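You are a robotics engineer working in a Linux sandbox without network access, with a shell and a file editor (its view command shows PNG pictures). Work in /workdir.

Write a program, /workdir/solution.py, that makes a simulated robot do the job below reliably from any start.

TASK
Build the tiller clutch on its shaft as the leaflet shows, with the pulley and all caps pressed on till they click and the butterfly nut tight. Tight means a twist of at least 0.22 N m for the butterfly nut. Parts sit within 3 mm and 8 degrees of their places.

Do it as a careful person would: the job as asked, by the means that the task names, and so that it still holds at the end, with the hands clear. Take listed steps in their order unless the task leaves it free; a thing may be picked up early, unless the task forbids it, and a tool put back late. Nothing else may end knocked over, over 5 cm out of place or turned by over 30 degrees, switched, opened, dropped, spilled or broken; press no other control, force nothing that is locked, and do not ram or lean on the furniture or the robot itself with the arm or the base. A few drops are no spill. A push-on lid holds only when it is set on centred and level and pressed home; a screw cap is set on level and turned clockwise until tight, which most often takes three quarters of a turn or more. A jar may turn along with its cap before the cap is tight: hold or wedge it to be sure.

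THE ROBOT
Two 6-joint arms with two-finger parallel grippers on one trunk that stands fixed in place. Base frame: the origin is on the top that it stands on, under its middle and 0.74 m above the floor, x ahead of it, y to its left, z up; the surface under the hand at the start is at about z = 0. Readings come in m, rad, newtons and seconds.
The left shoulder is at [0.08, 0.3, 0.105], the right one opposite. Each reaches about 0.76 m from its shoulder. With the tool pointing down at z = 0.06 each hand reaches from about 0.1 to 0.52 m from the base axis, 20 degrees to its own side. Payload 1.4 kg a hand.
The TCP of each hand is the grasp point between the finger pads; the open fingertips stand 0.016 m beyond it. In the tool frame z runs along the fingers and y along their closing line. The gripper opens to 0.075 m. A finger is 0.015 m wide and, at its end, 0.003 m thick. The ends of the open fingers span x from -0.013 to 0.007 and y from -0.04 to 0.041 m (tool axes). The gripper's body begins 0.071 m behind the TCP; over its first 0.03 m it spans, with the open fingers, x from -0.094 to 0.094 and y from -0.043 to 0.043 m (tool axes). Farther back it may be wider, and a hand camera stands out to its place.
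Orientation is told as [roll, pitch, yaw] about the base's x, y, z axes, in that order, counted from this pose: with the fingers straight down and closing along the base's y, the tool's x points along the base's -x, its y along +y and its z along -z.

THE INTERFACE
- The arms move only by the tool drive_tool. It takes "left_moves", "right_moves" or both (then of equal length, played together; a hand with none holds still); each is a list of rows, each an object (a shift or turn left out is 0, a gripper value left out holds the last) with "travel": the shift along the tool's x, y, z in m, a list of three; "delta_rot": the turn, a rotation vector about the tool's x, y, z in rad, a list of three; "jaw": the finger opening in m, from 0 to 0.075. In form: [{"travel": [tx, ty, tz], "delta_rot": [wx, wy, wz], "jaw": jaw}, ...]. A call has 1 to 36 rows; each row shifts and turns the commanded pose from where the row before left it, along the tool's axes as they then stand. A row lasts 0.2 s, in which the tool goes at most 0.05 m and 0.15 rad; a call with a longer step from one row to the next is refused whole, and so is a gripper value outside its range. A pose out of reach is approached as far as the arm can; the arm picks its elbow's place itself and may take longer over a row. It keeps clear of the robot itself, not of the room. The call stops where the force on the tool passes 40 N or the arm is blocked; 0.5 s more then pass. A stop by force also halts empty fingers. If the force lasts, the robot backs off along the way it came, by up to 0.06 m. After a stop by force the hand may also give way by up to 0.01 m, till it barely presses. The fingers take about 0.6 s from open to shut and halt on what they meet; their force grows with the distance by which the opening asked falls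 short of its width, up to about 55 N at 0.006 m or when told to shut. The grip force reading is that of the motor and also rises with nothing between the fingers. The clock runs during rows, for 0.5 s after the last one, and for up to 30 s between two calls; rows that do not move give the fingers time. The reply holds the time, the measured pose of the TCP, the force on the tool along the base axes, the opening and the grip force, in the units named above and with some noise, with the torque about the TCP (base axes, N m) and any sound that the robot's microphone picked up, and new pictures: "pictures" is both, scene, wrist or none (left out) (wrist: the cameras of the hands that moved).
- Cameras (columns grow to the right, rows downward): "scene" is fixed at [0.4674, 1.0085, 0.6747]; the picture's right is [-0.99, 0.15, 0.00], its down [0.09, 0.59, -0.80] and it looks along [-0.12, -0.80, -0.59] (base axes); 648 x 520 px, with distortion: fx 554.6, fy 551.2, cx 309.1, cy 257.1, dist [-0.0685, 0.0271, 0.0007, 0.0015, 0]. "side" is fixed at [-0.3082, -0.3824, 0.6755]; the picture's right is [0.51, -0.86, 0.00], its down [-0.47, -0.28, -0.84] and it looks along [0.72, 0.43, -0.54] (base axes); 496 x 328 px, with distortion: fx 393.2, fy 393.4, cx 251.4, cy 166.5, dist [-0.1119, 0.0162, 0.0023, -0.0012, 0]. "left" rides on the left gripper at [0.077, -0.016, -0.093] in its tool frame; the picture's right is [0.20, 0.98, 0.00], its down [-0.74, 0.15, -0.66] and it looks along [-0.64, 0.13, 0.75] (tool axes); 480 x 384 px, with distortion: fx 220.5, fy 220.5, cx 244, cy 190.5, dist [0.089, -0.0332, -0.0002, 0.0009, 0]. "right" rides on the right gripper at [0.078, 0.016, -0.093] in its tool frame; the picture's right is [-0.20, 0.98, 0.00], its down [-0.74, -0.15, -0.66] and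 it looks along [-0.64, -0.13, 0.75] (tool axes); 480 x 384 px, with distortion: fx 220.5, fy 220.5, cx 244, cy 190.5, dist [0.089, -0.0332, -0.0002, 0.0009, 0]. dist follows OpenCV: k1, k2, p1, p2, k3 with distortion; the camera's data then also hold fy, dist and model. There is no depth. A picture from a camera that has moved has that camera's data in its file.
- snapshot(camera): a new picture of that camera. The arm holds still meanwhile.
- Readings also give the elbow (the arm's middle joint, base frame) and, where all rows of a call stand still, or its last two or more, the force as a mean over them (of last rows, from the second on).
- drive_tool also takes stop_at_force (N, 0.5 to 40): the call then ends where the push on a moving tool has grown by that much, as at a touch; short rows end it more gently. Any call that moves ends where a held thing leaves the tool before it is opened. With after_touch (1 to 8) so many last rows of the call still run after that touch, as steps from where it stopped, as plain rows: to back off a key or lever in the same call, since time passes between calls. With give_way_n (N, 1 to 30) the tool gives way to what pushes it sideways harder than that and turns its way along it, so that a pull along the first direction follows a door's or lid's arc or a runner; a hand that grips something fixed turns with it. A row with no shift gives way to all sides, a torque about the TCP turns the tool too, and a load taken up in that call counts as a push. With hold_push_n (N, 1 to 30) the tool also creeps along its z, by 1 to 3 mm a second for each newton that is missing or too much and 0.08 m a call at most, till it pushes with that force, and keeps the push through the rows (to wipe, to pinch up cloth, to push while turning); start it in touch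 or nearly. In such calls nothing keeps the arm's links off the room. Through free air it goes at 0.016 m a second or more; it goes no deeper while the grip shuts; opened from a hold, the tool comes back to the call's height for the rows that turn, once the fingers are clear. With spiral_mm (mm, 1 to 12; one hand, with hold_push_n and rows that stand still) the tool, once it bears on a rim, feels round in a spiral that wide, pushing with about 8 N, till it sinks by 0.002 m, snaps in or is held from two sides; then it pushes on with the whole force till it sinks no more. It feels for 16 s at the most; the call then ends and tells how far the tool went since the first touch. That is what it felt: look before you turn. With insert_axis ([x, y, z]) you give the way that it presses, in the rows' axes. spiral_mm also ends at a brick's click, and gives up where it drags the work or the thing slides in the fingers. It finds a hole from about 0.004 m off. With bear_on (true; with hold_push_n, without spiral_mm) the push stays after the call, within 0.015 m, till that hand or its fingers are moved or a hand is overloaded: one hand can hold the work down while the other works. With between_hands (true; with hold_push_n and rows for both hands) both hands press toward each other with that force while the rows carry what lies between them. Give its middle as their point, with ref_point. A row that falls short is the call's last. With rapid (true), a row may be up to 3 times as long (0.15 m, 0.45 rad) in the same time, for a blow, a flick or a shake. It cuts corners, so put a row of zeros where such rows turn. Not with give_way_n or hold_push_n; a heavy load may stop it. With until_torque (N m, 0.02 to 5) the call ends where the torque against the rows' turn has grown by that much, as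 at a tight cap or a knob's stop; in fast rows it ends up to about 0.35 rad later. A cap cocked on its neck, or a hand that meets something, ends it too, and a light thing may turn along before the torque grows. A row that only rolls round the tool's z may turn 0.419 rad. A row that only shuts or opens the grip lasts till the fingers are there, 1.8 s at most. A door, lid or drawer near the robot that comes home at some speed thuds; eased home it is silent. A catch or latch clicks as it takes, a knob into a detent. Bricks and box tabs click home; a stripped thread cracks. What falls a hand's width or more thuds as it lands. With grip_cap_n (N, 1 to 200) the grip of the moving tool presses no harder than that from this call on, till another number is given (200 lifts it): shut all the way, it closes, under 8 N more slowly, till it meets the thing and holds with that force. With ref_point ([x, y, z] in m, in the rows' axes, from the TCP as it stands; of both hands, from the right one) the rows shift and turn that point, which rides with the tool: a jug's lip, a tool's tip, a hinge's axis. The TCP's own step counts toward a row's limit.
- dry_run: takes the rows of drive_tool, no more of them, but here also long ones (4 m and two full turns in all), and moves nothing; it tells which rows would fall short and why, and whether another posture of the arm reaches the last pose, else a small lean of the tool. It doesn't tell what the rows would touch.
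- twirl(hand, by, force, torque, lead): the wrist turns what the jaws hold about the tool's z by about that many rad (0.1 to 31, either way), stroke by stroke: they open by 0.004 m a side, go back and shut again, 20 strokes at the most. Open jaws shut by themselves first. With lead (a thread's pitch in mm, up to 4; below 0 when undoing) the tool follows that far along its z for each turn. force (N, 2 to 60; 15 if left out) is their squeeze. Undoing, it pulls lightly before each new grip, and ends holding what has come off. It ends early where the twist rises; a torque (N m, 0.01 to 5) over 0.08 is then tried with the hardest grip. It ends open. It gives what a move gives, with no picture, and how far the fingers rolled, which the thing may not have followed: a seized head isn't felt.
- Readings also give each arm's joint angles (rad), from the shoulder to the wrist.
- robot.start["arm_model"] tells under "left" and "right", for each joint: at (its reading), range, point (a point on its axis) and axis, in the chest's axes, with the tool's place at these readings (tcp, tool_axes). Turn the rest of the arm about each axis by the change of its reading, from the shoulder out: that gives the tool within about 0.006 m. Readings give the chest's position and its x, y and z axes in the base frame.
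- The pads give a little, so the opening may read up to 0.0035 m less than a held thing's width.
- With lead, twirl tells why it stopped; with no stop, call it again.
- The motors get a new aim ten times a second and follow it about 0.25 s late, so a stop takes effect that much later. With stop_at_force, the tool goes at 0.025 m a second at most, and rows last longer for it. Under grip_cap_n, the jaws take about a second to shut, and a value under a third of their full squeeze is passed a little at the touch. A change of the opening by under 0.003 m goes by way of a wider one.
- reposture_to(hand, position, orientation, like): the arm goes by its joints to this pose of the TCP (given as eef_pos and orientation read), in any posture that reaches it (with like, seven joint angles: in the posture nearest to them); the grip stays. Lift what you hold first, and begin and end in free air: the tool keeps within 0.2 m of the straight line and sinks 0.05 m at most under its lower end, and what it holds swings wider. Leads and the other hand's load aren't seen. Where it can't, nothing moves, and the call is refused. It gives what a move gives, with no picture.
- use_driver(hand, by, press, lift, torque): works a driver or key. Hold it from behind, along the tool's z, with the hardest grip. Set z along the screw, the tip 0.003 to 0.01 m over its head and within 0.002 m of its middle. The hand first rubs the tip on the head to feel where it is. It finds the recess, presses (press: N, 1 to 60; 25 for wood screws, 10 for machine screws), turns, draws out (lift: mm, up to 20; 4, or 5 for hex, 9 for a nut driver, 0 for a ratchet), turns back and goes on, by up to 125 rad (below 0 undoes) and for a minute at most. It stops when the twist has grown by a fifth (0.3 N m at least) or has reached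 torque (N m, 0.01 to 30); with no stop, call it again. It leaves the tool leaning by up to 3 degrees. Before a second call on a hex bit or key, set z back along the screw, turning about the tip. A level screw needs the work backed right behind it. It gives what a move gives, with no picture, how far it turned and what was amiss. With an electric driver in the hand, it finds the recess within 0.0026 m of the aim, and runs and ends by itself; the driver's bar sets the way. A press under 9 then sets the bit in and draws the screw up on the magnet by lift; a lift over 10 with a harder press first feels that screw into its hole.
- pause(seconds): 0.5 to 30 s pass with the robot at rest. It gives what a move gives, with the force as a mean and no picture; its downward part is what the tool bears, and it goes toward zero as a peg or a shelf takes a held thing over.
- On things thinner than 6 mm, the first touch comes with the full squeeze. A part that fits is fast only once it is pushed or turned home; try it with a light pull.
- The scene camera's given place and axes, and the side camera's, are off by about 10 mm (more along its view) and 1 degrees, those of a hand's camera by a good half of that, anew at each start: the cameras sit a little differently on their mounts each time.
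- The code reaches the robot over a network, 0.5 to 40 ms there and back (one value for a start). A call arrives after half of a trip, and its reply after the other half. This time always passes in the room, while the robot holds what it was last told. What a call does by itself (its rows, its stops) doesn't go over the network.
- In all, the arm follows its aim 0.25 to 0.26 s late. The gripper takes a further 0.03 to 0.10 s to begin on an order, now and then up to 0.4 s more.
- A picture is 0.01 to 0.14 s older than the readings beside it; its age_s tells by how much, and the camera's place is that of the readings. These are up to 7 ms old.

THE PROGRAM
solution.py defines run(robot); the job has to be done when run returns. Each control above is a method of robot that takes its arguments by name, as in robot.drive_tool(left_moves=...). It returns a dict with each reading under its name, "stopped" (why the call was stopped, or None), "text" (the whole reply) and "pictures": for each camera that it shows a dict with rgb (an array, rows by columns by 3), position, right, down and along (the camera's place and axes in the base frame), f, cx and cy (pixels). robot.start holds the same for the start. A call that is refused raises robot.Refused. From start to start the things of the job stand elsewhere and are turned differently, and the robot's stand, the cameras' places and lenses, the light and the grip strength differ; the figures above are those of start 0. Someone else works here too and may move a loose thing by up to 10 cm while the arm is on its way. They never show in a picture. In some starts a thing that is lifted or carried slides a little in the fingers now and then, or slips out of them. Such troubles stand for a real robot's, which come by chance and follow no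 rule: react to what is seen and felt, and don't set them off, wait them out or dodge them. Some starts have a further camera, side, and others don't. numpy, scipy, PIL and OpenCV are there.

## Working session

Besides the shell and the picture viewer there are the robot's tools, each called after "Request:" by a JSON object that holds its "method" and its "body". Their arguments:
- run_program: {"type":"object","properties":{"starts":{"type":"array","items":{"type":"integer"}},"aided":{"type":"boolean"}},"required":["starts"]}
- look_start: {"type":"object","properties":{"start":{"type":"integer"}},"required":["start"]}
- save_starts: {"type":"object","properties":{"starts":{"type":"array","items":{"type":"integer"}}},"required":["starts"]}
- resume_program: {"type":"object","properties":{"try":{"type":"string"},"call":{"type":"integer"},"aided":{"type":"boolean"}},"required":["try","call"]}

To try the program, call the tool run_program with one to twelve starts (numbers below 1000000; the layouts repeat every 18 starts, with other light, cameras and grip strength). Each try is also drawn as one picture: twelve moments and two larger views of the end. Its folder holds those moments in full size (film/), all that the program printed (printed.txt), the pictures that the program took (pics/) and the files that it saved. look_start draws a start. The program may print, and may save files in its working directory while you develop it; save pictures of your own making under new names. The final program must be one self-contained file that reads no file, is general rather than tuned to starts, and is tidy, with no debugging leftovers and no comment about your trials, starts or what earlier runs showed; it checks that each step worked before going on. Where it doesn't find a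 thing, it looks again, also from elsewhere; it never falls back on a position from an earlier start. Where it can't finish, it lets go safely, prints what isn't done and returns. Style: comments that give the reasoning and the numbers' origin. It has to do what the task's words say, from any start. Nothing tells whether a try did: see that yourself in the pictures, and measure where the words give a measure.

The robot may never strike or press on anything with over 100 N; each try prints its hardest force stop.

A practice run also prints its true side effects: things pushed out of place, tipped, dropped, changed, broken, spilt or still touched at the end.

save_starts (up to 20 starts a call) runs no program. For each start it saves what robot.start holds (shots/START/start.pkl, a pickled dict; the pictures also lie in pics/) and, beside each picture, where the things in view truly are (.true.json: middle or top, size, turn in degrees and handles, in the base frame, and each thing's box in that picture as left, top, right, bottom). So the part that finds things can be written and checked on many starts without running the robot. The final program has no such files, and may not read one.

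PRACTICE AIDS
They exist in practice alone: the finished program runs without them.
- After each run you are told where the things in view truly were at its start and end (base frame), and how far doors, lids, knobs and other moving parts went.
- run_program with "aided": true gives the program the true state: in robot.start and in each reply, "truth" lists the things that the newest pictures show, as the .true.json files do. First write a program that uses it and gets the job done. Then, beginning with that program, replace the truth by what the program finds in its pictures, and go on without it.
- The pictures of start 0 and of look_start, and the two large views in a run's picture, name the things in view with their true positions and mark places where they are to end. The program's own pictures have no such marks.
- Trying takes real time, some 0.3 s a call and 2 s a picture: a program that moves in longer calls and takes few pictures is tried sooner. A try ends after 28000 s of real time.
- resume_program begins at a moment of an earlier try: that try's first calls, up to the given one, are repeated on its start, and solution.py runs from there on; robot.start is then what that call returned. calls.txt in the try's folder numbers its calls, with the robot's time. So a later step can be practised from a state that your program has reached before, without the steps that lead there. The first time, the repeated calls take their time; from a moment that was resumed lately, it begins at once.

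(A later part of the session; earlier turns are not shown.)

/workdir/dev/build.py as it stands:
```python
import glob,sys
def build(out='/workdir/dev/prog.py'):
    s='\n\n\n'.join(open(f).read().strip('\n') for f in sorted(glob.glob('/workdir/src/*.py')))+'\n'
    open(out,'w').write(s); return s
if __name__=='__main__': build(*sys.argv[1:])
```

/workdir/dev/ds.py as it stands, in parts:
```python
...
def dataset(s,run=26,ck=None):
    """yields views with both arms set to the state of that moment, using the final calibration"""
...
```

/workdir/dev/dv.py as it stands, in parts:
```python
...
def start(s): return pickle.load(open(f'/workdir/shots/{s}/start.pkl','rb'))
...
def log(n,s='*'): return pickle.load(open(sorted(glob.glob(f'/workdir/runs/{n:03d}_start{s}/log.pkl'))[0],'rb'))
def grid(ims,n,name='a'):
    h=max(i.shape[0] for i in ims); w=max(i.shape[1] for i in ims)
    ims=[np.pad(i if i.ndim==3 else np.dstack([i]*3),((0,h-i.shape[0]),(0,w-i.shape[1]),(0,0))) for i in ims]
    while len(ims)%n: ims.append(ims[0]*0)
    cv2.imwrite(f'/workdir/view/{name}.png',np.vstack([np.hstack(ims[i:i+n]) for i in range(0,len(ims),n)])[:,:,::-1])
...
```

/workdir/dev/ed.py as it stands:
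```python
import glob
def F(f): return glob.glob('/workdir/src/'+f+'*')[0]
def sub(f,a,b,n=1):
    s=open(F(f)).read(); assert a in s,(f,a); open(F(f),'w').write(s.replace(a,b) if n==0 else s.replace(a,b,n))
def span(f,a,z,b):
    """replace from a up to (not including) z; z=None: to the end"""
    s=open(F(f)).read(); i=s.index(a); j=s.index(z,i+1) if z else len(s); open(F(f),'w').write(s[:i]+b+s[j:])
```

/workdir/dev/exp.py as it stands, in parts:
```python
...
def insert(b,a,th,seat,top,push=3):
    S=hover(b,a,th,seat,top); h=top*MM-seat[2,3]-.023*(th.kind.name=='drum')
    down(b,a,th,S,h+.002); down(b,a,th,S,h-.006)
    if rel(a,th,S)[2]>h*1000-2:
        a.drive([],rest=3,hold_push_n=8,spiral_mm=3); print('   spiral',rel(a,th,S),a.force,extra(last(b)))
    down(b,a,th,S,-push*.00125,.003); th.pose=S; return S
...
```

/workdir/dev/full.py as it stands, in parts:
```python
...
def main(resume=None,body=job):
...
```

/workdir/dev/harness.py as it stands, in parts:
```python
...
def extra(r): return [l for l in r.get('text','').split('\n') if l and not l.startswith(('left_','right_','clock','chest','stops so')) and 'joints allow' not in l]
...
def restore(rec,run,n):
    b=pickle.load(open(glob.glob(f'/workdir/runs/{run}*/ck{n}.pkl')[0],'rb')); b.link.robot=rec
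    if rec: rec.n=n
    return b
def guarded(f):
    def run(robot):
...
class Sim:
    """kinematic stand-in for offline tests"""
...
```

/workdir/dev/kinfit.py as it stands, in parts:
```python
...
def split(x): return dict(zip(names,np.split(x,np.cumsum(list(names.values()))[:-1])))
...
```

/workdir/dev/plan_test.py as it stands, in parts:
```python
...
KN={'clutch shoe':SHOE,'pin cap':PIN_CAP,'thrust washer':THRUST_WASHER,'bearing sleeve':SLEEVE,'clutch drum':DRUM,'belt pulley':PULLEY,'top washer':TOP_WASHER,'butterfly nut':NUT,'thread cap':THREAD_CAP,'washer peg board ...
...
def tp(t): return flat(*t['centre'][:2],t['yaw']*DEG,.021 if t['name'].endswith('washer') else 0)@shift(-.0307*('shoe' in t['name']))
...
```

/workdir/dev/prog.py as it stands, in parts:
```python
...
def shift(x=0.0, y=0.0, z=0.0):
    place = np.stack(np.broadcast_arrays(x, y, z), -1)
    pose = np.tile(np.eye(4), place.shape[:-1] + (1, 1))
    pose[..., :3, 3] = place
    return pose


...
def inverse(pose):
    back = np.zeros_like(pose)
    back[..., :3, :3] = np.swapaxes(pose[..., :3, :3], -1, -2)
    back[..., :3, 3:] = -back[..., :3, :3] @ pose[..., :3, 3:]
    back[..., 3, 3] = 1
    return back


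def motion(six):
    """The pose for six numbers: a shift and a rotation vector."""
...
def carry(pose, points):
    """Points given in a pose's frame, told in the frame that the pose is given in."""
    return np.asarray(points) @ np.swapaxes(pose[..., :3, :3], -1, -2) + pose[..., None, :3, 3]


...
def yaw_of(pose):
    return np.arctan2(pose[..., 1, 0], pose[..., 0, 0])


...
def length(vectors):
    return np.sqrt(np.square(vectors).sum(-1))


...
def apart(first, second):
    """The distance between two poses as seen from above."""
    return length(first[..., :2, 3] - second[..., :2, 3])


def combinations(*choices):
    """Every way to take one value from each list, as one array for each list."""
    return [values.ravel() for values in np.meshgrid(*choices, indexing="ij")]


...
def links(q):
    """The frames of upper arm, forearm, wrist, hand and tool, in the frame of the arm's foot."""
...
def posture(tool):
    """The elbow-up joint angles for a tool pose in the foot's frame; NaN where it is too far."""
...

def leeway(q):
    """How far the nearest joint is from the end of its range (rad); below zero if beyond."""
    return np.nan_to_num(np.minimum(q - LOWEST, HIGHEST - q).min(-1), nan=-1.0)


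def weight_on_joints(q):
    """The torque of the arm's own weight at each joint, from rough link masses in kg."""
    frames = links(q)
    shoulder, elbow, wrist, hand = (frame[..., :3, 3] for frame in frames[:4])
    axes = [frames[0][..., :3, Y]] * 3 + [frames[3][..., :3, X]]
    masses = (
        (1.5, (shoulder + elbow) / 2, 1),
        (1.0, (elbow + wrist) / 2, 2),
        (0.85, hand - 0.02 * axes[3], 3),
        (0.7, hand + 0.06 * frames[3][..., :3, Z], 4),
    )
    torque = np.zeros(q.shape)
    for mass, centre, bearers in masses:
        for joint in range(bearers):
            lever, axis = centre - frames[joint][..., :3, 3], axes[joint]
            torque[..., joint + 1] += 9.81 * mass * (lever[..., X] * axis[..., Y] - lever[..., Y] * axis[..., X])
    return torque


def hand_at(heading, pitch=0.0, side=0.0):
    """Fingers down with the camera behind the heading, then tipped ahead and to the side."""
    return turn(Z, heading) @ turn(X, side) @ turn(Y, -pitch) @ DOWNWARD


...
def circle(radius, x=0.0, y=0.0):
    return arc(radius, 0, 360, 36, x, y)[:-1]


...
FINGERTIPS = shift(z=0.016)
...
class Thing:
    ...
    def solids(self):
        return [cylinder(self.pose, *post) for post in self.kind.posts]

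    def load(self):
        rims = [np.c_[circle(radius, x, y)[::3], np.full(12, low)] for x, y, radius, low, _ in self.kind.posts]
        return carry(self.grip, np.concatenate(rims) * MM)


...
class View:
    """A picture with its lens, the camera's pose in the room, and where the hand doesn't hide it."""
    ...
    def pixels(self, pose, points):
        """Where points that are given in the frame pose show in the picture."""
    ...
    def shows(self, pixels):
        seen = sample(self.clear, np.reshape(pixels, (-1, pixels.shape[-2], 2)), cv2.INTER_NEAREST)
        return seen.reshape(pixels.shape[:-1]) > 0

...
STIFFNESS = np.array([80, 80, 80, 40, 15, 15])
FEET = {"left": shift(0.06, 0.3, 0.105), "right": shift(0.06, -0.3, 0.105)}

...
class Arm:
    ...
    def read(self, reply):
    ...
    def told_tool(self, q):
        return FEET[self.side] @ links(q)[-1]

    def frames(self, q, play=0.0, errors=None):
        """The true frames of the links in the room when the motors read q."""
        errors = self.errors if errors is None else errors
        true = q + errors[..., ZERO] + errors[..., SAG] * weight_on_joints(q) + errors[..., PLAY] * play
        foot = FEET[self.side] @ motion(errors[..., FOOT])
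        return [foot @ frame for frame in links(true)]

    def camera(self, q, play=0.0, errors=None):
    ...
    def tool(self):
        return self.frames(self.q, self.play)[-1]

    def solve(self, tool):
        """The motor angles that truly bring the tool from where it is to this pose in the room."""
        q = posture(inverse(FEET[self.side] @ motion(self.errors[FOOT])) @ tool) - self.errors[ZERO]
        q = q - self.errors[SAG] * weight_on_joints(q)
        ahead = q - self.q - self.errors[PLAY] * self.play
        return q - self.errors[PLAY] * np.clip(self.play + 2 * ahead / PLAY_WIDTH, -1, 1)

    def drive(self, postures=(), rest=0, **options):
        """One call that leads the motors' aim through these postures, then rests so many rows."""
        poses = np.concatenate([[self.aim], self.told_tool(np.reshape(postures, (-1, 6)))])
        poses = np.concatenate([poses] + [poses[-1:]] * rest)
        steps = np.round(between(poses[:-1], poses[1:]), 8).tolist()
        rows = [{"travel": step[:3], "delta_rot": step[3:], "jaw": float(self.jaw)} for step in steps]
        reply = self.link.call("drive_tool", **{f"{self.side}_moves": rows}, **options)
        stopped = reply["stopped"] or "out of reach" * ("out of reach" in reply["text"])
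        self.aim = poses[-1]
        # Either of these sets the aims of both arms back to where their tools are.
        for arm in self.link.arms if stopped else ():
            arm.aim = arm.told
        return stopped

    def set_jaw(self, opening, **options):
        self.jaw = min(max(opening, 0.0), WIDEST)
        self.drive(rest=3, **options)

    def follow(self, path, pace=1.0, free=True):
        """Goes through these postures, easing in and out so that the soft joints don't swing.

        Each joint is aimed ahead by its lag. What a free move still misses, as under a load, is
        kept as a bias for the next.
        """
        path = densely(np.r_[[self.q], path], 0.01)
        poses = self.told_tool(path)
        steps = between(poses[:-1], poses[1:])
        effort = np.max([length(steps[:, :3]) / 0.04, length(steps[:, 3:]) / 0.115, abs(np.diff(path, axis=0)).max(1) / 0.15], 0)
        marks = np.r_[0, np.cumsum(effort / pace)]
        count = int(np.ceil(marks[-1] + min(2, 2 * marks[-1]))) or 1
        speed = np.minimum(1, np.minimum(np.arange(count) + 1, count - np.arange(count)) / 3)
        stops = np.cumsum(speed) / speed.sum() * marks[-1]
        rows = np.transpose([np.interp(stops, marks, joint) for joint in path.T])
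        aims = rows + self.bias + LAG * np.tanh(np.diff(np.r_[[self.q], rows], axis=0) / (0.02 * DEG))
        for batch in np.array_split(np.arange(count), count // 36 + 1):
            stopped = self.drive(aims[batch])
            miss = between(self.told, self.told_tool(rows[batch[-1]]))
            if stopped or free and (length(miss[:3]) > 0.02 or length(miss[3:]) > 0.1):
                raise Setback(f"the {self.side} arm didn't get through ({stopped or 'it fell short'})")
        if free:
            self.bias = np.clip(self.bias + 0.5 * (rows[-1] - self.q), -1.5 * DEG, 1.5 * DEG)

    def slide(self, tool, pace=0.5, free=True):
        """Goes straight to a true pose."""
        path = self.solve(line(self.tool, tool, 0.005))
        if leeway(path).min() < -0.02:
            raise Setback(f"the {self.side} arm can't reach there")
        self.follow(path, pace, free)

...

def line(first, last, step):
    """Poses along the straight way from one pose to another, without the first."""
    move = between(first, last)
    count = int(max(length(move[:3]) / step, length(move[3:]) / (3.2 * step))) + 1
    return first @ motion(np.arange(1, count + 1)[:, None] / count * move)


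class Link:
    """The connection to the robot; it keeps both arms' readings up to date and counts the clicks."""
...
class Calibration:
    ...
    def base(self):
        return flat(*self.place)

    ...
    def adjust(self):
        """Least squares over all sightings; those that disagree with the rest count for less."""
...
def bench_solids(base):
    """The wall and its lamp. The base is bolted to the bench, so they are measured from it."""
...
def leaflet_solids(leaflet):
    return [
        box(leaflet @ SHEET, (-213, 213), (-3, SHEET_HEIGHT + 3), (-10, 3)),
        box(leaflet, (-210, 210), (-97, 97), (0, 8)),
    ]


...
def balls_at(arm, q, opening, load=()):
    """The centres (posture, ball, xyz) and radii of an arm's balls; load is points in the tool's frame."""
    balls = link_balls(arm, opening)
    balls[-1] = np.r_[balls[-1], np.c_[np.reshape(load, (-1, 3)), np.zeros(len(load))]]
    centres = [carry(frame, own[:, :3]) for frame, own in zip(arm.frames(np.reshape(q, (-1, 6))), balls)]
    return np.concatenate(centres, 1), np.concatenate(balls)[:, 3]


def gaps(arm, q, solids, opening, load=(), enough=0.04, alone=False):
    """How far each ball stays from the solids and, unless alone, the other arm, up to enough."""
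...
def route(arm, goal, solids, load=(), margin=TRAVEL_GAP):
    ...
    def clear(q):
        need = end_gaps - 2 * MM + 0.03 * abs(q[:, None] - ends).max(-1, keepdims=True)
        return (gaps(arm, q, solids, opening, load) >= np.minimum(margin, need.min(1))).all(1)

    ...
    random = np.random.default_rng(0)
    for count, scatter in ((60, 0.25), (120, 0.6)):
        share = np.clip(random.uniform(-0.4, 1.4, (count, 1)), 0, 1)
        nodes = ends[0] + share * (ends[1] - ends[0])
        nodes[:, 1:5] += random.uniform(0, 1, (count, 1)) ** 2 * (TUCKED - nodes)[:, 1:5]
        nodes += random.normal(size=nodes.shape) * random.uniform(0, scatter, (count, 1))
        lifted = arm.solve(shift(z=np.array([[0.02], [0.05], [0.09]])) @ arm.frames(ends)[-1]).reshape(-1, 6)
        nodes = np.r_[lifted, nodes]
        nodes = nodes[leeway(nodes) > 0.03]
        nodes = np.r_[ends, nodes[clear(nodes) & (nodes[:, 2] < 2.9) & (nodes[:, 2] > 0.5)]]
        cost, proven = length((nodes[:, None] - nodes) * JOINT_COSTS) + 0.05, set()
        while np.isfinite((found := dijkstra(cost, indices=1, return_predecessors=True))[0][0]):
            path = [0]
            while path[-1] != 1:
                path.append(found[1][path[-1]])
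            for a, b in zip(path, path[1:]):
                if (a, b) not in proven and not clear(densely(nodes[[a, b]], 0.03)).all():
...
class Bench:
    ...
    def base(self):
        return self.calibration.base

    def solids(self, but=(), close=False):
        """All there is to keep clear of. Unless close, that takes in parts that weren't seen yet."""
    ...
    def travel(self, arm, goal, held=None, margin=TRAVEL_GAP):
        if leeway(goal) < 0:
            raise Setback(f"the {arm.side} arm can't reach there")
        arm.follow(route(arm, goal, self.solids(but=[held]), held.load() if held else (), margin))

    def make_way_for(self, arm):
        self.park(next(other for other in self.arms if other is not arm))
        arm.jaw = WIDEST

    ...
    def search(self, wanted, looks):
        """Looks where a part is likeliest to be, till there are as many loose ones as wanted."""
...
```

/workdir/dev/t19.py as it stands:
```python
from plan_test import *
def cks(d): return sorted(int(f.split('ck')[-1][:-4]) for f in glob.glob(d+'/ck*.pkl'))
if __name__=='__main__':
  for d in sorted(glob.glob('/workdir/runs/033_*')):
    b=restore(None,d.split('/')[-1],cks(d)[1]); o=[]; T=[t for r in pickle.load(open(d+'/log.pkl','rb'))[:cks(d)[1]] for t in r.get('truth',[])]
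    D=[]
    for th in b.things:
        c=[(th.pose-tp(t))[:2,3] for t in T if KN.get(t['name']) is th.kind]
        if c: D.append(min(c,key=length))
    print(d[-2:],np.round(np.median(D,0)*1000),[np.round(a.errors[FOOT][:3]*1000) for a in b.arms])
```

```bash
cd /workdir/dev && cat > t20.py <<'E'
from t19 import *
S=[]
for d in sorted(glob.glob('/workdir/runs/033_*')):
    b=restore(None,d.split('/')[-1],cks(d)[1]); T=[t for r in pickle.load(open(d+'/log.pkl','rb'))[:cks(d)[1]] for t in r.get('truth',[])]
    D=[min(c,key=length) for th in b.things if (c:=[(th.pose-tp(t))[:3,3] for t in T if KN.get(t['name']) is th.kind])]
    S.append((b,np.median(D,0)))
    print(d[-2:],*[np.round(a.errors[ZERO]/DEG,1) for a in b.arms],*[np.round(a.errors[FOOT][3:5]/DEG,1) for a in b.arms])
for r in (.2,.27,.34,.41):
  for y in (-.2,-.1,0):
    for z in (-.05,.05):
        E=[]
        for b,g in S:
            for a in b.arms:
                q=posture(shift(r,y*np.sign(FEET[a.side][1,3]),z)@hand_at(0)); E.append((a.frames(q)[-1]-a.told_tool(q))[:3,3]-g)
        print(r,y,z,np.round(np.mean(E,0)*1000,1),np.round(np.std(E,0)*1000,1))
E
python3 t20.py
```

```text
54 [ 0.6  0.5 -0.4  0.3 -0.1 -0.9] [ 1.1 -0.6 -0.6 -1.2  1.8 -4. ] [ 0.2 -0.6] [-0.4 -0.4]
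56 [ 1.4  0.2 -0.6  2.5  0.3 -2.7] [ 1.2  0.4 -1.4 -2.   0.1 -2.5] [-0.  -0.8] [-0.3 -0.6]
57 [-0.8  0.1 -0.1 -2.7 -0.9 -2.5] [-0.7  0.2 -1.   0.5 -0.1  3.2] [ 0.7 -1. ] [-0.2 -0.5]
58 [-0.3  0.5 -1.2 -2.6 -0.1 -1.7] [-0.5  0.3 -0.3 -2.1  0.1 -1. ] [ 0.3 -0.7] [-0.3 -0.6]
59 [ 0.4  0.3 -0.5 -1.8  1.1 -1.6] [ 0.5 -0.  -0.7 -2.2  1.4  0. ] [ 0.3 -0.4] [-0.2 -0.2]
60 [ 1.9 -0.  -0.4  2.3  0.9 -1.5] [ 0.9  0.2 -1.5 -1.9 -1.5  0.5] [ 0.4 -0.4] [-0.3 -0.2]
61 [-0.2  0.1 -0.7 -1.5  0.6 -2.6] [-1.2  0.  -1.  -0.2 -2.7  2.1] [0.8 0.2] [-0.3 -0.3]
63 [ 1.1  0.4 -0.5  3.2  1.2  0.4] [ 0.7  0.9 -0.4 -0.5  0.1 -1.6] [ 1.  -0.5] [-0.1 -1. ]
66 [ 0.5 -0.5 -1.4  3.9  0.3  0.1] [ 0.5  0.8 -0.1  0.9  0.5 -0.4] [ 0.3 -0.3] [-0.1 -0.3]
67 [-0.   0.1 -1.   1.5 -1.6  1.9] [ 0.8 -0.1 -0.8 -0.6  0.5 -1.2] [ 0.1 -0.6] [-0.3 -0.6]
69 [-0.  -0.3 -0.   1.5 -1.1 -3. ] [ 0.   0.2  0.1  0.9 -1.3  0.2] [ 0.3 -0.4] [-0.2 -0.6]
71 [ 0.5  0.1 -0.8  3.  -0.2  0.9] [ 1.1 -0.2 -0.3 -0.3  0.9 -3.1] [ 0.6 -0.5] [-0.3 -0.5]
0.2 -0.2 -0.05 [ 1.6  2.3 -0.2] [2.6 5.1 0.7]
0.2 -0.2 0.05 [ 1.1  2.2 -0.3] [2.7 4.8 0.7]
0.2 -0.1 -0.05 [1.6 1.4 0.8] [3.1 3.3 0.6]
0.2 -0.1 0.05 [1.1 1.3 0.8] [3.  3.  0.6]
0.2 0 -0.05 [1.6 0.2 1.6] [4.3 2.1 0.6]
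0.2 0 0.05 [1.1 0.1 1.5] [4.1 1.8 0.6]
0.27 -0.2 -0.05 [ 1.5  2.4 -0.1] [2.3 4.8 0.6]
0.27 -0.2 0.05 [ 1.2  2.3 -0.2] [2.4 4.4 0.6]
0.27 -0.1 -0.05 [1.5 1.7 0.9] [3.1 3.  0.6]
0.27 -0.1 0.05 [1.1 1.6 0.8] [3.  2.7 0.6]
0.27 0 -0.05 [1.5 0.7 1.6] [4.3 1.7 0.7]
0.27 0 0.05 [1.1 0.6 1.6] [4.1 1.4 0.7]
0.34 -0.2 -0.05 [ 1.4  2.7 -0.2] [2.2 4.6 0.7]
0.34 -0.2 0.05 [ 1.3  2.6 -0.1] [2.4 4.3 0.7]
0.34 -0.1 -0.05 [1.4 2.  0.8] [3.1 3.1 0.7]
0.34 -0.1 0.05 [1.2 1.9 0.8] [3.  2.8 0.7]
0.34 0 -0.05 [1.4 1.2 1.5] [4.2 1.8 0.9]
0.34 0 0.05 [1.2 1.  1.5] [4.1 1.5 0.9]
0.41 -0.2 -0.05 [ 1.4  3.  -0.4] [2.2 4.7 0.9]
0.41 -0.2 0.05 [nan nan nan] [nan nan nan]
0.41 -0.1 -0.05 [1.3 2.3 0.6] [3.  3.4 0.9]
0.41 -0.1 0.05 [nan nan nan] [nan nan nan]
0.41 0 -0.05 [1.3 1.7 1.3] [4.2 2.3 1.1]
0.41 0 0.05 [nan nan nan] [nan nan nan]
```

```bash
cd /workdir/dev && cat > t21.py <<'E'
from t19 import *
d='/workdir/runs/033_start54'; b=restore(None,'033_start54',cks(d)[-1]); L=log(33,54)
print('base',b.calibration.place,'leaflet',b.leaflet[:2,3],yaw_of(b.leaflet))
for r in L:
    if r.get('n') in (19,20,21,22,221,222,242,243,244,245,247,248,249):
        if 'refused' in r or r['name']!='drive_tool': continue
        s='left' if 'left_moves' in r['args'] else 'right'; a=b.arms[s=='right']
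        for x in b.arms: x.read(r)
        S=b.solids(); G=np.array([gaps(a,a.q,[x],.075,enough=.2,alone=True)[0] for x in S[:12]]); G[:,:2]=1; i,j=np.unravel_index(G.argmin(),G.shape)
        print(r['n'],s,len(r['args'][s+'_moves']),a.q,a.tool[:3,3],r[s+'_contact_force'],'solid',i,'ball',j,round(G.min()*1000),round(gaps(a,a.q,[],.075,enough=.2).min()*1000),[x[:260] for x in extra(r)])
E
python3 t21.py
```

```text
base [ 0.39  0.17 -0.77] leaflet [0.67 0.02] -2.1986419913658652
19 left 19 [ 0.59 -0.56  1.56  1.4  -0.01 -0.  ] [0.21 0.4  0.3 ] [0.6, -0.4, 0.6] solid 0 ball 39 69 69 []
20 right 35 [-0.15 -0.59  1.04  1.21  0.07  0.23] [ 0.21 -0.33  0.51] [0.0, 0.7, -1.1] solid 6 ball 40 72 144 ['right hand out of reach, approached as far as the arm can: row 11 (row 11: joint 4 at its end (1 is at the shoulder); short by 0.027 m and 0.105 rad)']
21 right 24 [ 0.72 -0.51  0.87  1.2   0.6   0.2 ] [ 0.21 -0.28  0.55] [-0.6, -0.3, 0.4] solid 6 ball 41 90 147 ["right hand out of reach, approached as far as the arm can: row 7 (row 7: the arm can't take that pose from this posture; short by 0.021 m and 0.07 rad)"]
22 right 18 [ 0.86  0.69  0.85  1.1  -0.28 -0.53] [0.38 0.11 0.15] [-0.3, -1.7, 0.4] solid 9 ball 45 53 179 []
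221 right 21 [ 0.21 -0.58  1.14  1.13 -0.3  -1.28] [ 0.24 -0.25  0.53] [0.6, -0.7, -1.4] solid 6 ball 40 77 197 []
222 right 21 [ 0.19 -0.65  1.18  1.15 -0.09 -1.17] [ 0.22 -0.29  0.53] [-0.3, -0.2, 0.8] solid 6 ball 40 62 196 ["right hand out of reach, approached as far as the arm can: row 3 (row 3: the arm can't take that pose from this posture; short by 0.016 m and 0.105 rad)"]
242 left 16 [ 0.6  -0.55  1.54  1.42 -0.   -0.  ] [0.21 0.4  0.31] [0.2, -0.1, 0.3] solid 0 ball 39 67 67 []
243 right 25 [-0.04 -0.77  1.45  1.54 -0.36  0.23] [ 0.16 -0.24  0.35] [0.2, 0.0, -0.7] solid 0 ball 39 73 73 ['right hand out of reach, approached as far as the arm can: row 11 (row 11: joint 4 at its end (1 is at the shoulder); short by 0.008 m and 0.052 rad)']
244 right 19 [ 0.36 -0.22  1.19  1.3  -0.53  0.18] [ 0.28 -0.12  0.38] [1.0, 0.7, 1.8] solid 5 ball 107 39 112 ['stopped in row 8 (right hand): the force on the tool passed its limit at 40 N (the readings are from after the stop); the commanded pose is now the measured one']
245 right 19 [-0.69 -0.53  1.53  1.4   0.02  0.01] [ 0.2  -0.42  0.31] [0.5, 1.1, 0.3] solid 5 ball 112 62 73 []
248 left 18 [ 0.61 -0.55  1.55  1.4  -0.    0.01] [0.21 0.4  0.31] [0.4, -0.5, 0.4] solid 0 ball 39 68 68 []
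249 right 23 [ 0.63 -0.3   1.49  1.48 -0.08  0.21] [ 0.22 -0.15  0.27] [0.3, -0.1, -0.5] solid 5 ball 105 21 74 ['stopped in row 17 (right hand): the force on the tool passed its limit at 40 N (the readings are from after the stop); the commanded pose is now the measured one']
```

```bash
cd /workdir/dev && cat > t22.py <<'E'
from t19 import *
def wire(s):
    if s.rounding>0:
        c=np.c_[circle(s.rounding),np.zeros(36)]; P=[np.r_[c,c[:1]]+[0,0,z] for z in(-s.half[2],s.half[2])]+[np.linspace(p-[0,0,s.half[2]],p+[0,0,s.half[2]],12) for p in c[::9]]
    else:
        C=np.transpose(combinations((-1,1),(-1,1),(-1,1))); P=[np.linspace(a,b,12)*s.half for a in C for b in C if abs(a-b).sum()==2]
    return [carry(s.pose,p) for p in P]
def draw(v,S,im=None):
    im=v.rgb.copy() if im is None else im
    for s in S:
        for p in wire(s):
            if carry(inverse(v.pose),p)[:,2].min()>0.03: cv2.polylines(im,[np.int32(v.pixels(np.eye(4),p))],False,(0,255,0),1)
    return im
if __name__=='__main__':
  d='/workdir/runs/033_start54'; b=restore(None,'033_start54',cks(d)[-1]); L=log(33,54); ims=[]
  for n,p in L[0]['pictures'].items():
    if n in FEET: continue
    v=View(p); ims.append(draw(v,bench_solids(b.base)[1:]+leaflet_solids(b.leaflet)))
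  grid(ims,2)
  for r in L:
    if r.get('n') in (243,244,249): print(r['n'],r['text'][-900:] if r['n']==249 else '',[np.round(np.r_[w['travel'],w['delta_rot']],3).tolist() for w in r['args']['right_moves']][:18])
E
python3 t22.py
```

```text
243  [[-0.001, 0.001, -0.012, -0.015, -0.041, -0.036], [-0.006, 0.008, -0.012, -0.04, -0.045, -0.044], [-0.008, 0.012, -0.018, -0.06, -0.068, -0.066], [-0.009, 0.012, -0.018, -0.06, -0.069, -0.065], [0.001, 0.023, -0.008, -0.1, -0.021, -0.002], [0.01, 0.023, -0.002, -0.105, 0.018, 0.007], [0.008, 0.023, -0.006, -0.112, 0.012, 0.005], [0.01, 0.021, -0.006, -0.11, 0.021, 0.006], [0.012, 0.019, -0.007, -0.108, 0.03, 0.007], [0.013, 0.017, -0.007, -0.105, 0.039, 0.007], [0.014, 0.015, -0.007, -0.101, 0.048, 0.008], [0.006, 0.011, 0.021, -0.028, 0.107, -0.02], [0.009, 0.007, 0.022, -0.004, 0.108, -0.029], [0.009, 0.007, 0.022, 0.0, 0.107, -0.033], [0.01, 0.008, 0.022, 0.005, 0.106, -0.036], [0.011, 0.008, 0.022, 0.011, 0.105, -0.039], [0.012, 0.008, 0.022, 0.017, 0.103, -0.042], [0.012, 0.008, 0.022, 0.023, 0.101, -0.044]]
244  [[-0.012, 0.006, 0.006, -0.035, 0.008, -0.016], [-0.015, 0.009, 0.013, -0.058, 0.033, -0.036], [-0.02, 0.014, 0.023, -0.087, 0.049, -0.054], [-0.018, 0.014, 0.026, -0.087, 0.049, -0.054], [-0.016, 0.013, 0.03, -0.087, 0.049, -0.054], [-0.014, 0.013, 0.033, -0.088, 0.049, -0.053], [-0.011, 0.012, 0.036, -0.087, 0.049, -0.052], [-0.008, 0.011, 0.037, -0.083, 0.047, -0.049], [0.01, -0.012, 0.023, 0.035, 0.071, 0.066], [0.013, -0.018, 0.022, 0.063, 0.074, 0.079], [0.009, -0.015, 0.02, 0.066, 0.063, 0.068], [0.008, -0.014, 0.021, 0.07, 0.062, 0.064], [0.008, -0.013, 0.021, 0.075, 0.061, 0.06], [0.007, -0.013, 0.022, 0.08, 0.059, 0.055], [0.007, -0.012, 0.022, 0.085, 0.056, 0.05], [0.006, -0.011, 0.022, 0.09, 0.053, 0.045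], [0.006, -0.01, 0.022, 0.095, 0.049, 0.04], [0.004, -0.006, 0.015, 0.066, 0.03, 0.024]]
249 86]
left_contact_force: [0.4, 0.2, 0.5]
left_wrist_torque: [0.0, -0.04, -0.04]
left_opening: 0.075
left_grip_force: 0.1
left_joint angles: [-0.604, -0.553, 0.0, 1.546, 1.405, 1.574, -0.014]
left_elbow: [-0.0379, 0.233, 0.3301]
right_eef_pos: [0.2233, -0.1533, 0.2721]
right_orientation: [0.185, -0.448, 0.4]
right_contact_force: [0.3, -0.1, -0.5]
right_wrist_torque: [0.01, -0.03, 0.0]
right_opening: 0.075
right_grip_force: 0.0
right_joint angles: [0.628, -0.3, 0.0, 1.491, 1.477, 1.489, 0.206]
right_elbow: [0.0129, -0.3342, 0.357]
right joints allow a turn about the tool's z of: [1.92, -2.443]
chest position: [-0.0, -0.0002, 0.1049]
chest axes: [[1.0, 0.0, 0.0], [0.0, 1.0, 0.0], [0.0, 0.0, 1.0]]
stops so far: 2, the hardest at 40 N
stopped in row 17 (right hand): the force on the tool passed its limit at 40 N (the readings are from after the stop); the commanded pose is now the measured one [[-0.001, 0.01, -0.011, -0.036, -0.029, 0.0], [0.003, 0.017, -0.009, -0.067, -0.019, -0.03], [0.006, 0.024, -0.013, -0.102, -0.023, -0.043], [0.007, 0.022, -0.013, -0.105, -0.017, -0.04], [0.007, 0.02, -0.013, -0.107, -0.011, -0.037], [0.008, 0.019, -0.013, -0.108, -0.006, -0.033], [0.009, 0.017, -0.013, -0.109, 0.0, -0.03], [0.009, 0.015, -0.013, -0.11, 0.006, -0.027], [0.001, 0.008, 0.011, -0.045, 0.073, -0.064], [-0.001, 0.008, 0.016, -0.028, 0.082, -0.071], [-0.001, 0.009, 0.016, -0.028, 0.079, -0.074], [-0.001, 0.01, 0.016, -0.027, 0.077, -0.077], [-0.001, 0.011, 0.016, -0.026, 0.075, -0.08], [-0.0, 0.013, 0.018, -0.033, 0.077, -0.073], [0.002, 0.014, 0.03, -0.041, 0.109, 0.008], [0.003, 0.014, 0.027, -0.036, 0.107, -0.001], [0.004, 0.013, 0.027, -0.03, 0.109, 0.002], [0.004, 0.012, 0.027,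 -0.025, 0.11, 0.005]]
```

View /workdir/view/a.png

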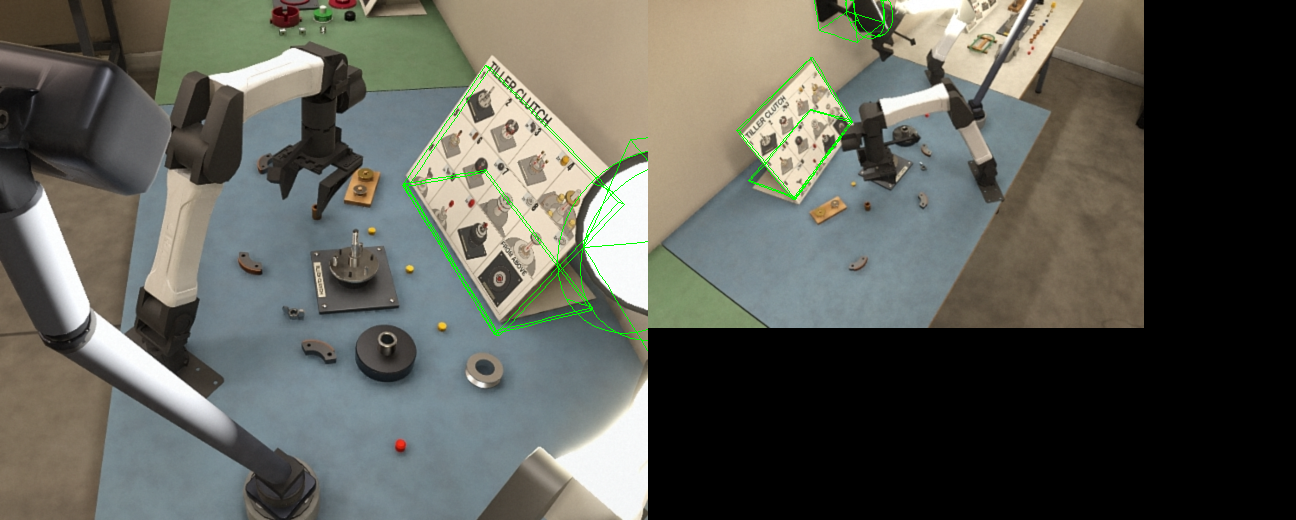

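```bash
cd /workdir/dev && cat > t23.py <<'E'
from t22 import *
d='/workdir/runs/033_start54'; b=restore(None,'033_start54',cks(d)[-1]); L=log(33,54); a=b.arms[1]
lamp=bench_solids(b.base)[1]
for n,rows in ((244,range(3,10)),(249,range(13,20))):
    a.read([r for r in L if r.get('n',0)<n and 'right_eef_pos' in r][-1]); C=a.told
    for i,w in enumerate(L[n]['args']['right_moves'],1):
        C=C@motion(w['travel']+w['delta_rot']); q=posture(inverse(FEET['right'])@C)
        if i in rows:
            g=gaps(a,q,[lamp],.075,enough=.2,alone=True)[0]; j=g.argmin(); c,r=balls_at(a,q,.075)
            print(n,i,q,'ball',j,round(g[j]*1000),carry(inverse(lamp.pose),c[0,j:j+1])[0]*1000,r[j])
# hand pictures that show the lamp
ims=[]
for s in (54,56,57,58,59,60,61,63):
    from ds import dataset
    bb,V,_=dataset(s,33,cks(f'/workdir/runs/033_start{s}')[1]); lp=bench_solids(bb.base)[1:]; k=0
    vs=[View(p) for n,p in log(33,s)[0]['pictures'].items() if n not in FEET]
    for v in vs+list(V)[:60]:
        u=v.pixels(lp[0].pose,np.c_[circle(.1),np.zeros(36)])
        if v.shows(u).mean()>.45 and k<2: ims.append(cv2.resize(draw(v,lp),(400,320))); k+=1
grid(ims[:12],4)
E
python3 t23.py
```

```text
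244 3 [ 0.11 -0.54  1.34  1.43 -0.43  0.21] ball 45 36 [-69.01 -65.53  57.47] 0.0016353846153846165
244 4 [ 0.18 -0.43  1.29  1.38 -0.47  0.19] ball 113 33 [ 34.44 -52.52  66.3 ] 0.013000000000000001
244 5 [ 0.26 -0.32  1.25  1.32 -0.51  0.17] ball 107 31 [-28.66 -44.04  64.33] 0.013000000000000001
244 6 [ 0.34 -0.21  1.2   1.27 -0.54  0.15] ball 107 31 [-32.66   0.42  64.03] 0.013000000000000001
244 7 [ 0.41 -0.09  1.15  1.22 -0.58  0.14] ball 107 34 [-43.02  45.16  67.3 ] 0.013000000000000001
244 8 [ 0.48  0.01  1.1   1.17 -0.61  0.12] ball 107 41 [-59.02  87.52  73.92] 0.013000000000000001
244 9 [ 0.51  0.07  1.11  1.19 -0.57  0.16] ball 107 40 [-80.53 100.15  64.22] 0.013000000000000001
249 13 [ 0.51 -0.44  1.41  1.51 -0.04  0.19] ball 73 23 [-91.53 -58.51  45.19] 0.0034461538461538484
249 14 [ 0.58 -0.37  1.41  1.51 -0.05  0.16] ball 81 26 [-98.51 -36.84  50.23] 0.004544444444444445
249 15 [ 0.61 -0.3   1.46  1.48 -0.09  0.2 ] ball 105 22 [-91.21  -6.21  52.92] 0.0105
249 16 [ 0.65 -0.22  1.49  1.47 -0.13  0.22] ball 113 18 [-97.97  32.41  51.09] 0.013000000000000001
249 17 [ 0.69 -0.14  1.52  1.45 -0.17  0.24] ball 113 37 [-132.16   53.03   46.85] 0.013000000000000001
249 18 [ 0.72 -0.06  1.55  1.44 -0.21  0.26] ball 19 64 [-153.45   68.61   66.48] 0.018000000000000002
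249 19 [ 0.76  0.02  1.58  1.42 -0.26  0.28] ball 16 73 [-119.09   39.03  124.71] 0.035
```

View /workdir/view/a.png

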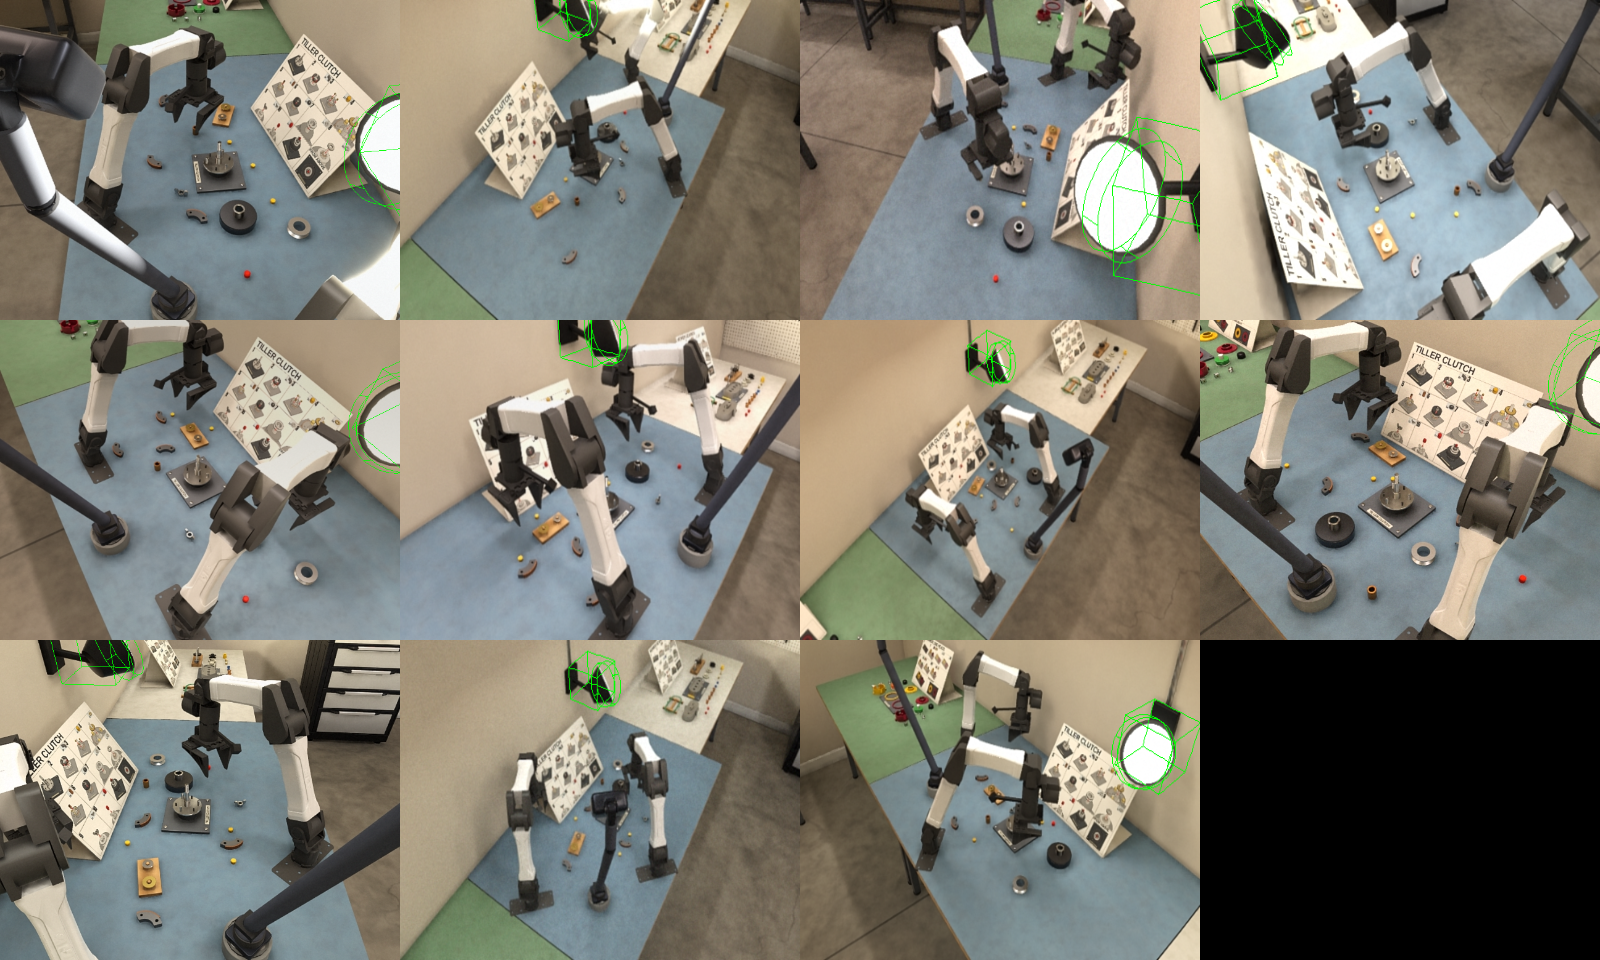

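```bash
cd /workdir && grep "== ck" runs/033_start54/trace.txt | head -3; cat > dev/probe2.py <<'E'
import full
from harness import *
def body(b):
    arm=b.arms[0]; b.make_way_for(arm); arm.set_jaw(0.0); lamp=bench_solids(b.base)[1]
    P=lambda x,y,z: b.base@shift(x,y,z)@hand_at(-.2,1.45)@inverse(FINGERTIPS)
    b.travel(arm,arm.solve(P(.07,-.33,.4)))
    for y,z in [(-.33,z) for z in (.52,.47,.43,.39,.35,.32,.29)]+[(y,z) for y in (-.28,-.24,-.2,-.38) for z in (.33,.4,.47)]:
        try:
            arm.slide(P(.07,y,z),1); path=arm.solve(line(arm.tool,P(.27,y,z),.02)); path=path[leeway(path)>.05]
            st=arm.drive(path+arm.bias,stop_at_force=6); tip=arm.tool@FINGERTIPS
            print(y,z,bool(st),(inverse(b.base)@tip)[:3,3]*1000,(inverse(lamp.pose)@tip)[:3,3]*1000,round(length(path[-1]-arm.q),2))
            arm.slide(P(.07,y,z),1)
        except Setback as e: print(y,z,e)
E
n=$(grep "== ck" runs/033_start54/trace.txt | head -1 | cut -d' ' -f3); cat > solution.py <<E
import sys; sys.path.insert(0,'/workdir/dev')
import full, probe2
run=full.main(resume=('033_start54',$n),body=probe2.body)
E
python3 dev/build.py
```

```text
== ck 39 bearings 106
== ck 48 shoe 133
== ck 71 shoe 164
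```

Request:
{"method": "resume_program", "body": {"try": "033_start54", "call": 39, "aided": true}}

```text
start 54: the program ran to its end; ended at 118 s after 2 calls; force stops 0; side effects: none; picture: runs/035_start54/film.png
truly, at the start (base frame, m): clutch shoe middle [0.228, 0.119, 0.007], turned 10.0 degrees; clutch shoe middle [0.301, 0.343, 0.007], turned 174.0 degrees; clutch shoe middle [0.548, 0.53, 0.007], turned 116.0 degrees; thrust washer middle [0.64, 0.325, 0.023], turned -156.0 degrees; bearing sleeve middle [0.486, 0.332, 0.014], turned -54.0 degrees; clutch drum middle [0.288, 0.031, 0.025], turned 44.0 degrees; top washer middle [0.589, 0.302, 0.023], turned -156.0 degrees; pin cap middle [0.476, 0.106, 0.005], turned -154.0 degrees; pin cap middle [0.397, -0.01, 0.005], turned 56.0 degrees; pin cap middle [0.516, 0.22, 0.005], turned 112.0 degrees; belt pulley middle [0.359, -0.108, 0.009], turned -26.0 degrees; butterfly nut middle [0.261, 0.202, 0.011], turned -66.0 degrees; thread cap middle [0.17, -0.077, 0.007], turned 132.0 degrees; washer peg board middle [0.614, 0.313, 0.014], turned -156.0 degrees; clutch leaflet middle [0.667, 0.038, 0.133], turned -125.0 degrees
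truly, at the end (base frame, m): clutch shoe middle [0.228, 0.119, 0.007], turned 10.0 degrees; clutch shoe middle [0.301, 0.343, 0.007], turned 174.0 degrees; clutch shoe middle [0.548, 0.53, 0.007], turned 116.0 degrees; thrust washer middle [0.64, 0.325, 0.023], turned -156.0 degrees; bearing sleeve middle [0.486, 0.332, 0.014], turned -54.0 degrees; clutch drum middle [0.288, 0.031, 0.025], turned 44.0 degrees; top washer middle [0.589, 0.302, 0.023], turned -156.0 degrees; pin cap middle [0.476, 0.106, 0.005], turned -154.0 degrees; pin cap middle [0.397, -0.01, 0.005], turned 56.0 degrees; pin cap middle [0.516, 0.22, 0.005], turned 112.0 degrees; belt pulley middle [0.359, -0.108, 0.009], turned -26.0 degrees; butterfly nut middle [0.261, 0.202, 0.011], turned -66.0 degrees; thread cap middle [0.17, -0.077, 0.007], turned 132.0 degrees
41 GAVE UP the right arm didn't get through (out of reach)
```

```bash
cd /workdir/dev && cat > t24.py <<'E'
from harness import *
def rows_q(L,n,side):
    a=[x for x in Link(Sim(L[0])).arms if x.side==side][0] if 'pictures' in L[0] and side in L[0]['pictures'] else Link(Sim(start(0))).arms[side=='right']
    a.read(L[0]) if side+'_eef_pos' in L[0] else 0
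    C=a.told
    for r in L:
        rows=r['args'].get(side+'_moves'); Q=[posture(inverse(FEET[side])@C)]
        if rows and r['name']=='drive_tool' and 'refused' not in r:
            for w in rows: C=C@motion(w['travel']+w['delta_rot']); Q.append(posture(inverse(FEET[side])@C))
        if side+'_eef_pos' in r: a.read(r)
        if r.get('n')==n: return np.array(Q),a.q,r
        if r.get('stopped') or 'out of reach' in r.get('text',''): C=a.told
if __name__=='__main__':
    for run,n in ((35,41),(33,20),(33,21),(33,222)):
        L=log(run,54)
        if run==35: L=log(33,54)[:40]+L[1:]
        Q,q,r=rows_q(L,n,'right'); print(run,n,extra(r),q); k=int(__import__('re').search(r'\(row (\d+)',r['text'])[1]); print(Q[max(k-3,0):k+2])
E
python3 t24.py
```

```text
35 41 ["right hand out of reach, approached as far as the arm can: row 4 (row 4: the arm can't take that pose from this posture; short by 0.008 m and 0.017 rad)"] [ 0.18 -0.75  1.36  0.93  0.15 -1.2 ]
[[ 0.05 -0.54  1.31  0.75 -0.2  -1.32]
 [-0.05 -0.61  1.32  0.82 -0.23 -1.27]
 [-0.17 -0.69  1.33  0.89 -0.25 -1.22]
 [ 2.85 -0.42  1.4   3.76  0.27  1.98]
 [ 2.73 -0.36  1.43  3.66  0.3   2.04]]
33 20 ['right hand out of reach, approached as far as the arm can: row 11 (row 11: joint 4 at its end (1 is at the shoulder); short by 0.027 m and 0.105 rad)'] [-0.15 -0.59  1.04  1.21  0.07  0.23]
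[[ 2.79 -0.32  1.2   3.67 -0.05 -3.04]
 [ 2.91 -0.31  1.14  3.77 -0.07 -2.97]
 [-0.12 -0.58  1.02  1.2   0.1   0.24]
 [-0.02 -0.53  0.97  1.17  0.13  0.31]
 [ 0.09 -0.49  0.92  1.14  0.15  0.37]]
33 21 ["right hand out of reach, approached as far as the arm can: row 7 (row 7: the arm can't take that pose from this posture; short by 0.021 m and 0.07 rad)"] [ 0.72 -0.51  0.87  1.2   0.6   0.2 ]
[[-2.89 -0.1   0.98  4.03 -0.27 -3.06]
 [-2.81 -0.13  0.95  4.03 -0.29 -3.03]
 [-2.76 -0.2   0.96  3.99 -0.27 -2.97]
 [ 0.44 -0.49  0.9   1.21  0.25  0.23]
 [ 0.49 -0.44  0.92  1.22  0.24  0.29]]
33 222 ["right hand out of reach, approached as far as the arm can: row 3 (row 3: the arm can't take that pose from this posture; short by 0.016 m and 0.105 rad)"] [ 0.19 -0.65  1.18  1.15 -0.09 -1.17]
[[ 0.15 -0.59  1.13  1.16 -0.34 -1.28]
 [ 0.05 -0.62  1.14  1.17 -0.34 -1.24]
 [-0.05 -0.65  1.16  1.18 -0.33 -1.2 ]
 [ 2.99 -0.34  1.23  3.71  0.33  1.98]
 [ 2.89 -0.32  1.25  3.69  0.33  2.02]]
```

```bash
cd /workdir/dev && python3 - <<'E'
from ed import *
span('10','def leeway(q):','def weight_on_joints','''def leeway(q):
    """How far (rad) a posture is from a joint's end, or from having the wrist over the foot.

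    There the swing is undefined, and the robot refuses the rows.
    """
    upper, fore, wrist = np.moveaxis(np.cumsum(q[..., 1:4], -1), -1, 0)
    out = UPPER_ARM * np.sin(upper) + np.hypot(*FOREARM) * np.sin(fore - STRAIGHT_ELBOW) + WRIST * np.sin(wrist)
    return np.nan_to_num(np.minimum(np.minimum(q - LOWEST, HIGHEST - q).min(-1), 3 * out - 0.05), nan=-1.0)


''')
sub('40','''FEET = {''','''# The readings are nearly right in this posture, whatever the joints' zeros are off by.
MIDWAY = posture(shift(0.3) @ DOWNWARD)
LEVERS = np.c_[(links(MIDWAY + 1e-6 * np.eye(6))[-1] - links(MIDWAY)[-1])[:, :2, 3] / 1e-6, np.zeros((6, 4))]
FEET = {''')
sub('40','''        foot = FEET[self.side] @ motion(errors[..., FOOT])
        return [foot @ frame for frame in links(true)]
''','''        foot = self.foot(errors)
        return [foot @ frame for frame in links(true)]
''')
sub('40','''    def frames(self''','''    def foot(self, errors):
        return FEET[self.side] @ motion(errors[..., FOOT] - errors[..., ZERO] @ LEVERS)

    def frames(self''')
sub('40','inverse(FEET[self.side] @ motion(self.errors[FOOT])) @ tool','inverse(self.foot(self.errors)) @ tool')
sub('40','''        poses = np.concatenate([poses] + [poses[-1:]] * rest)
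''','''        poses = np.concatenate([poses[:1], *map(line, poses, poses[1:])] + [poses[-1:]] * rest)
''')
sub('40','def line(first, last, step):\n    """Poses along the straight way from one pose to another, without the first."""','def line(first, last, step=0.046):\n    """Poses along the straight way from one pose to another, without the first; at most a row apart."""')
sub('40','count // 36 + 1','count // 31 + 1')
sub('60','nodes[leeway(nodes) > 0.03]','nodes[leeway(nodes) > 0.08]')
sub('60','''        return (gaps(arm, q, solids, opening, load) >= np.minimum(margin, need.min(1))).all(1)''','''        able = leeway(q) > min(leeway(ends).min(), 0.05) - 0.01
        return able & (gaps(arm, q, solids, opening, load) >= np.minimum(margin, need.min(1))).all(1)''')
s=open('harness.py').read()
s=s.replace("    if rec: rec.n=n\n","    if rec: rec.n=n\n    if run<'036': b.calibration.old=b.base; b.calibration.adjust(); b.calibration.adjust(); D=b.base@inverse(b.calibration.old); b.leaflet=D@b.leaflet; [setattr(t,'pose',D@t.pose) for t in b.things]\n")
open('harness.py','w').write(s)
E
python3 t19.py
```

```text
54 [-6. -1.] [array([1., 1., 3.]), array([-1., -1., -2.])]
56 [-4. -3.] [array([-0.,  2., -2.]), array([ 0., -2.,  0.])]
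57 [-2. -1.] [array([-1.,  1.,  3.]), array([ 1., -1., -1.])]
58 [-3.  1.] [array([-0.,  1.,  0.]), array([ 0., -1.,  3.])]
59 [-4.  0.] [array([1., 0., 2.]), array([-1., -0.,  2.])]
60 [-3.  1.] [array([0., 1., 0.]), array([-0., -1.,  0.])]
61 [-2. -2.] [array([-1.,  0.,  2.]), array([ 1., -0.,  1.])]
63 [-3.  0.] [array([-0.,  1., -1.]), array([ 0., -1.,  1.])]
66 [-5. -1.] [array([ 0.,  1., -7.]), array([-0., -1.,  5.])]
67 [-4.  0.] [array([-0.,  1., -2.]), array([ 0., -1.,  0.])]
69 [-2. -0.] [array([-0.,  0.,  2.]), array([ 0., -0.,  2.])]
71 [-3. -1.] [array([ 0.,  1., -2.]), array([-0., -1.,  0.])]
```

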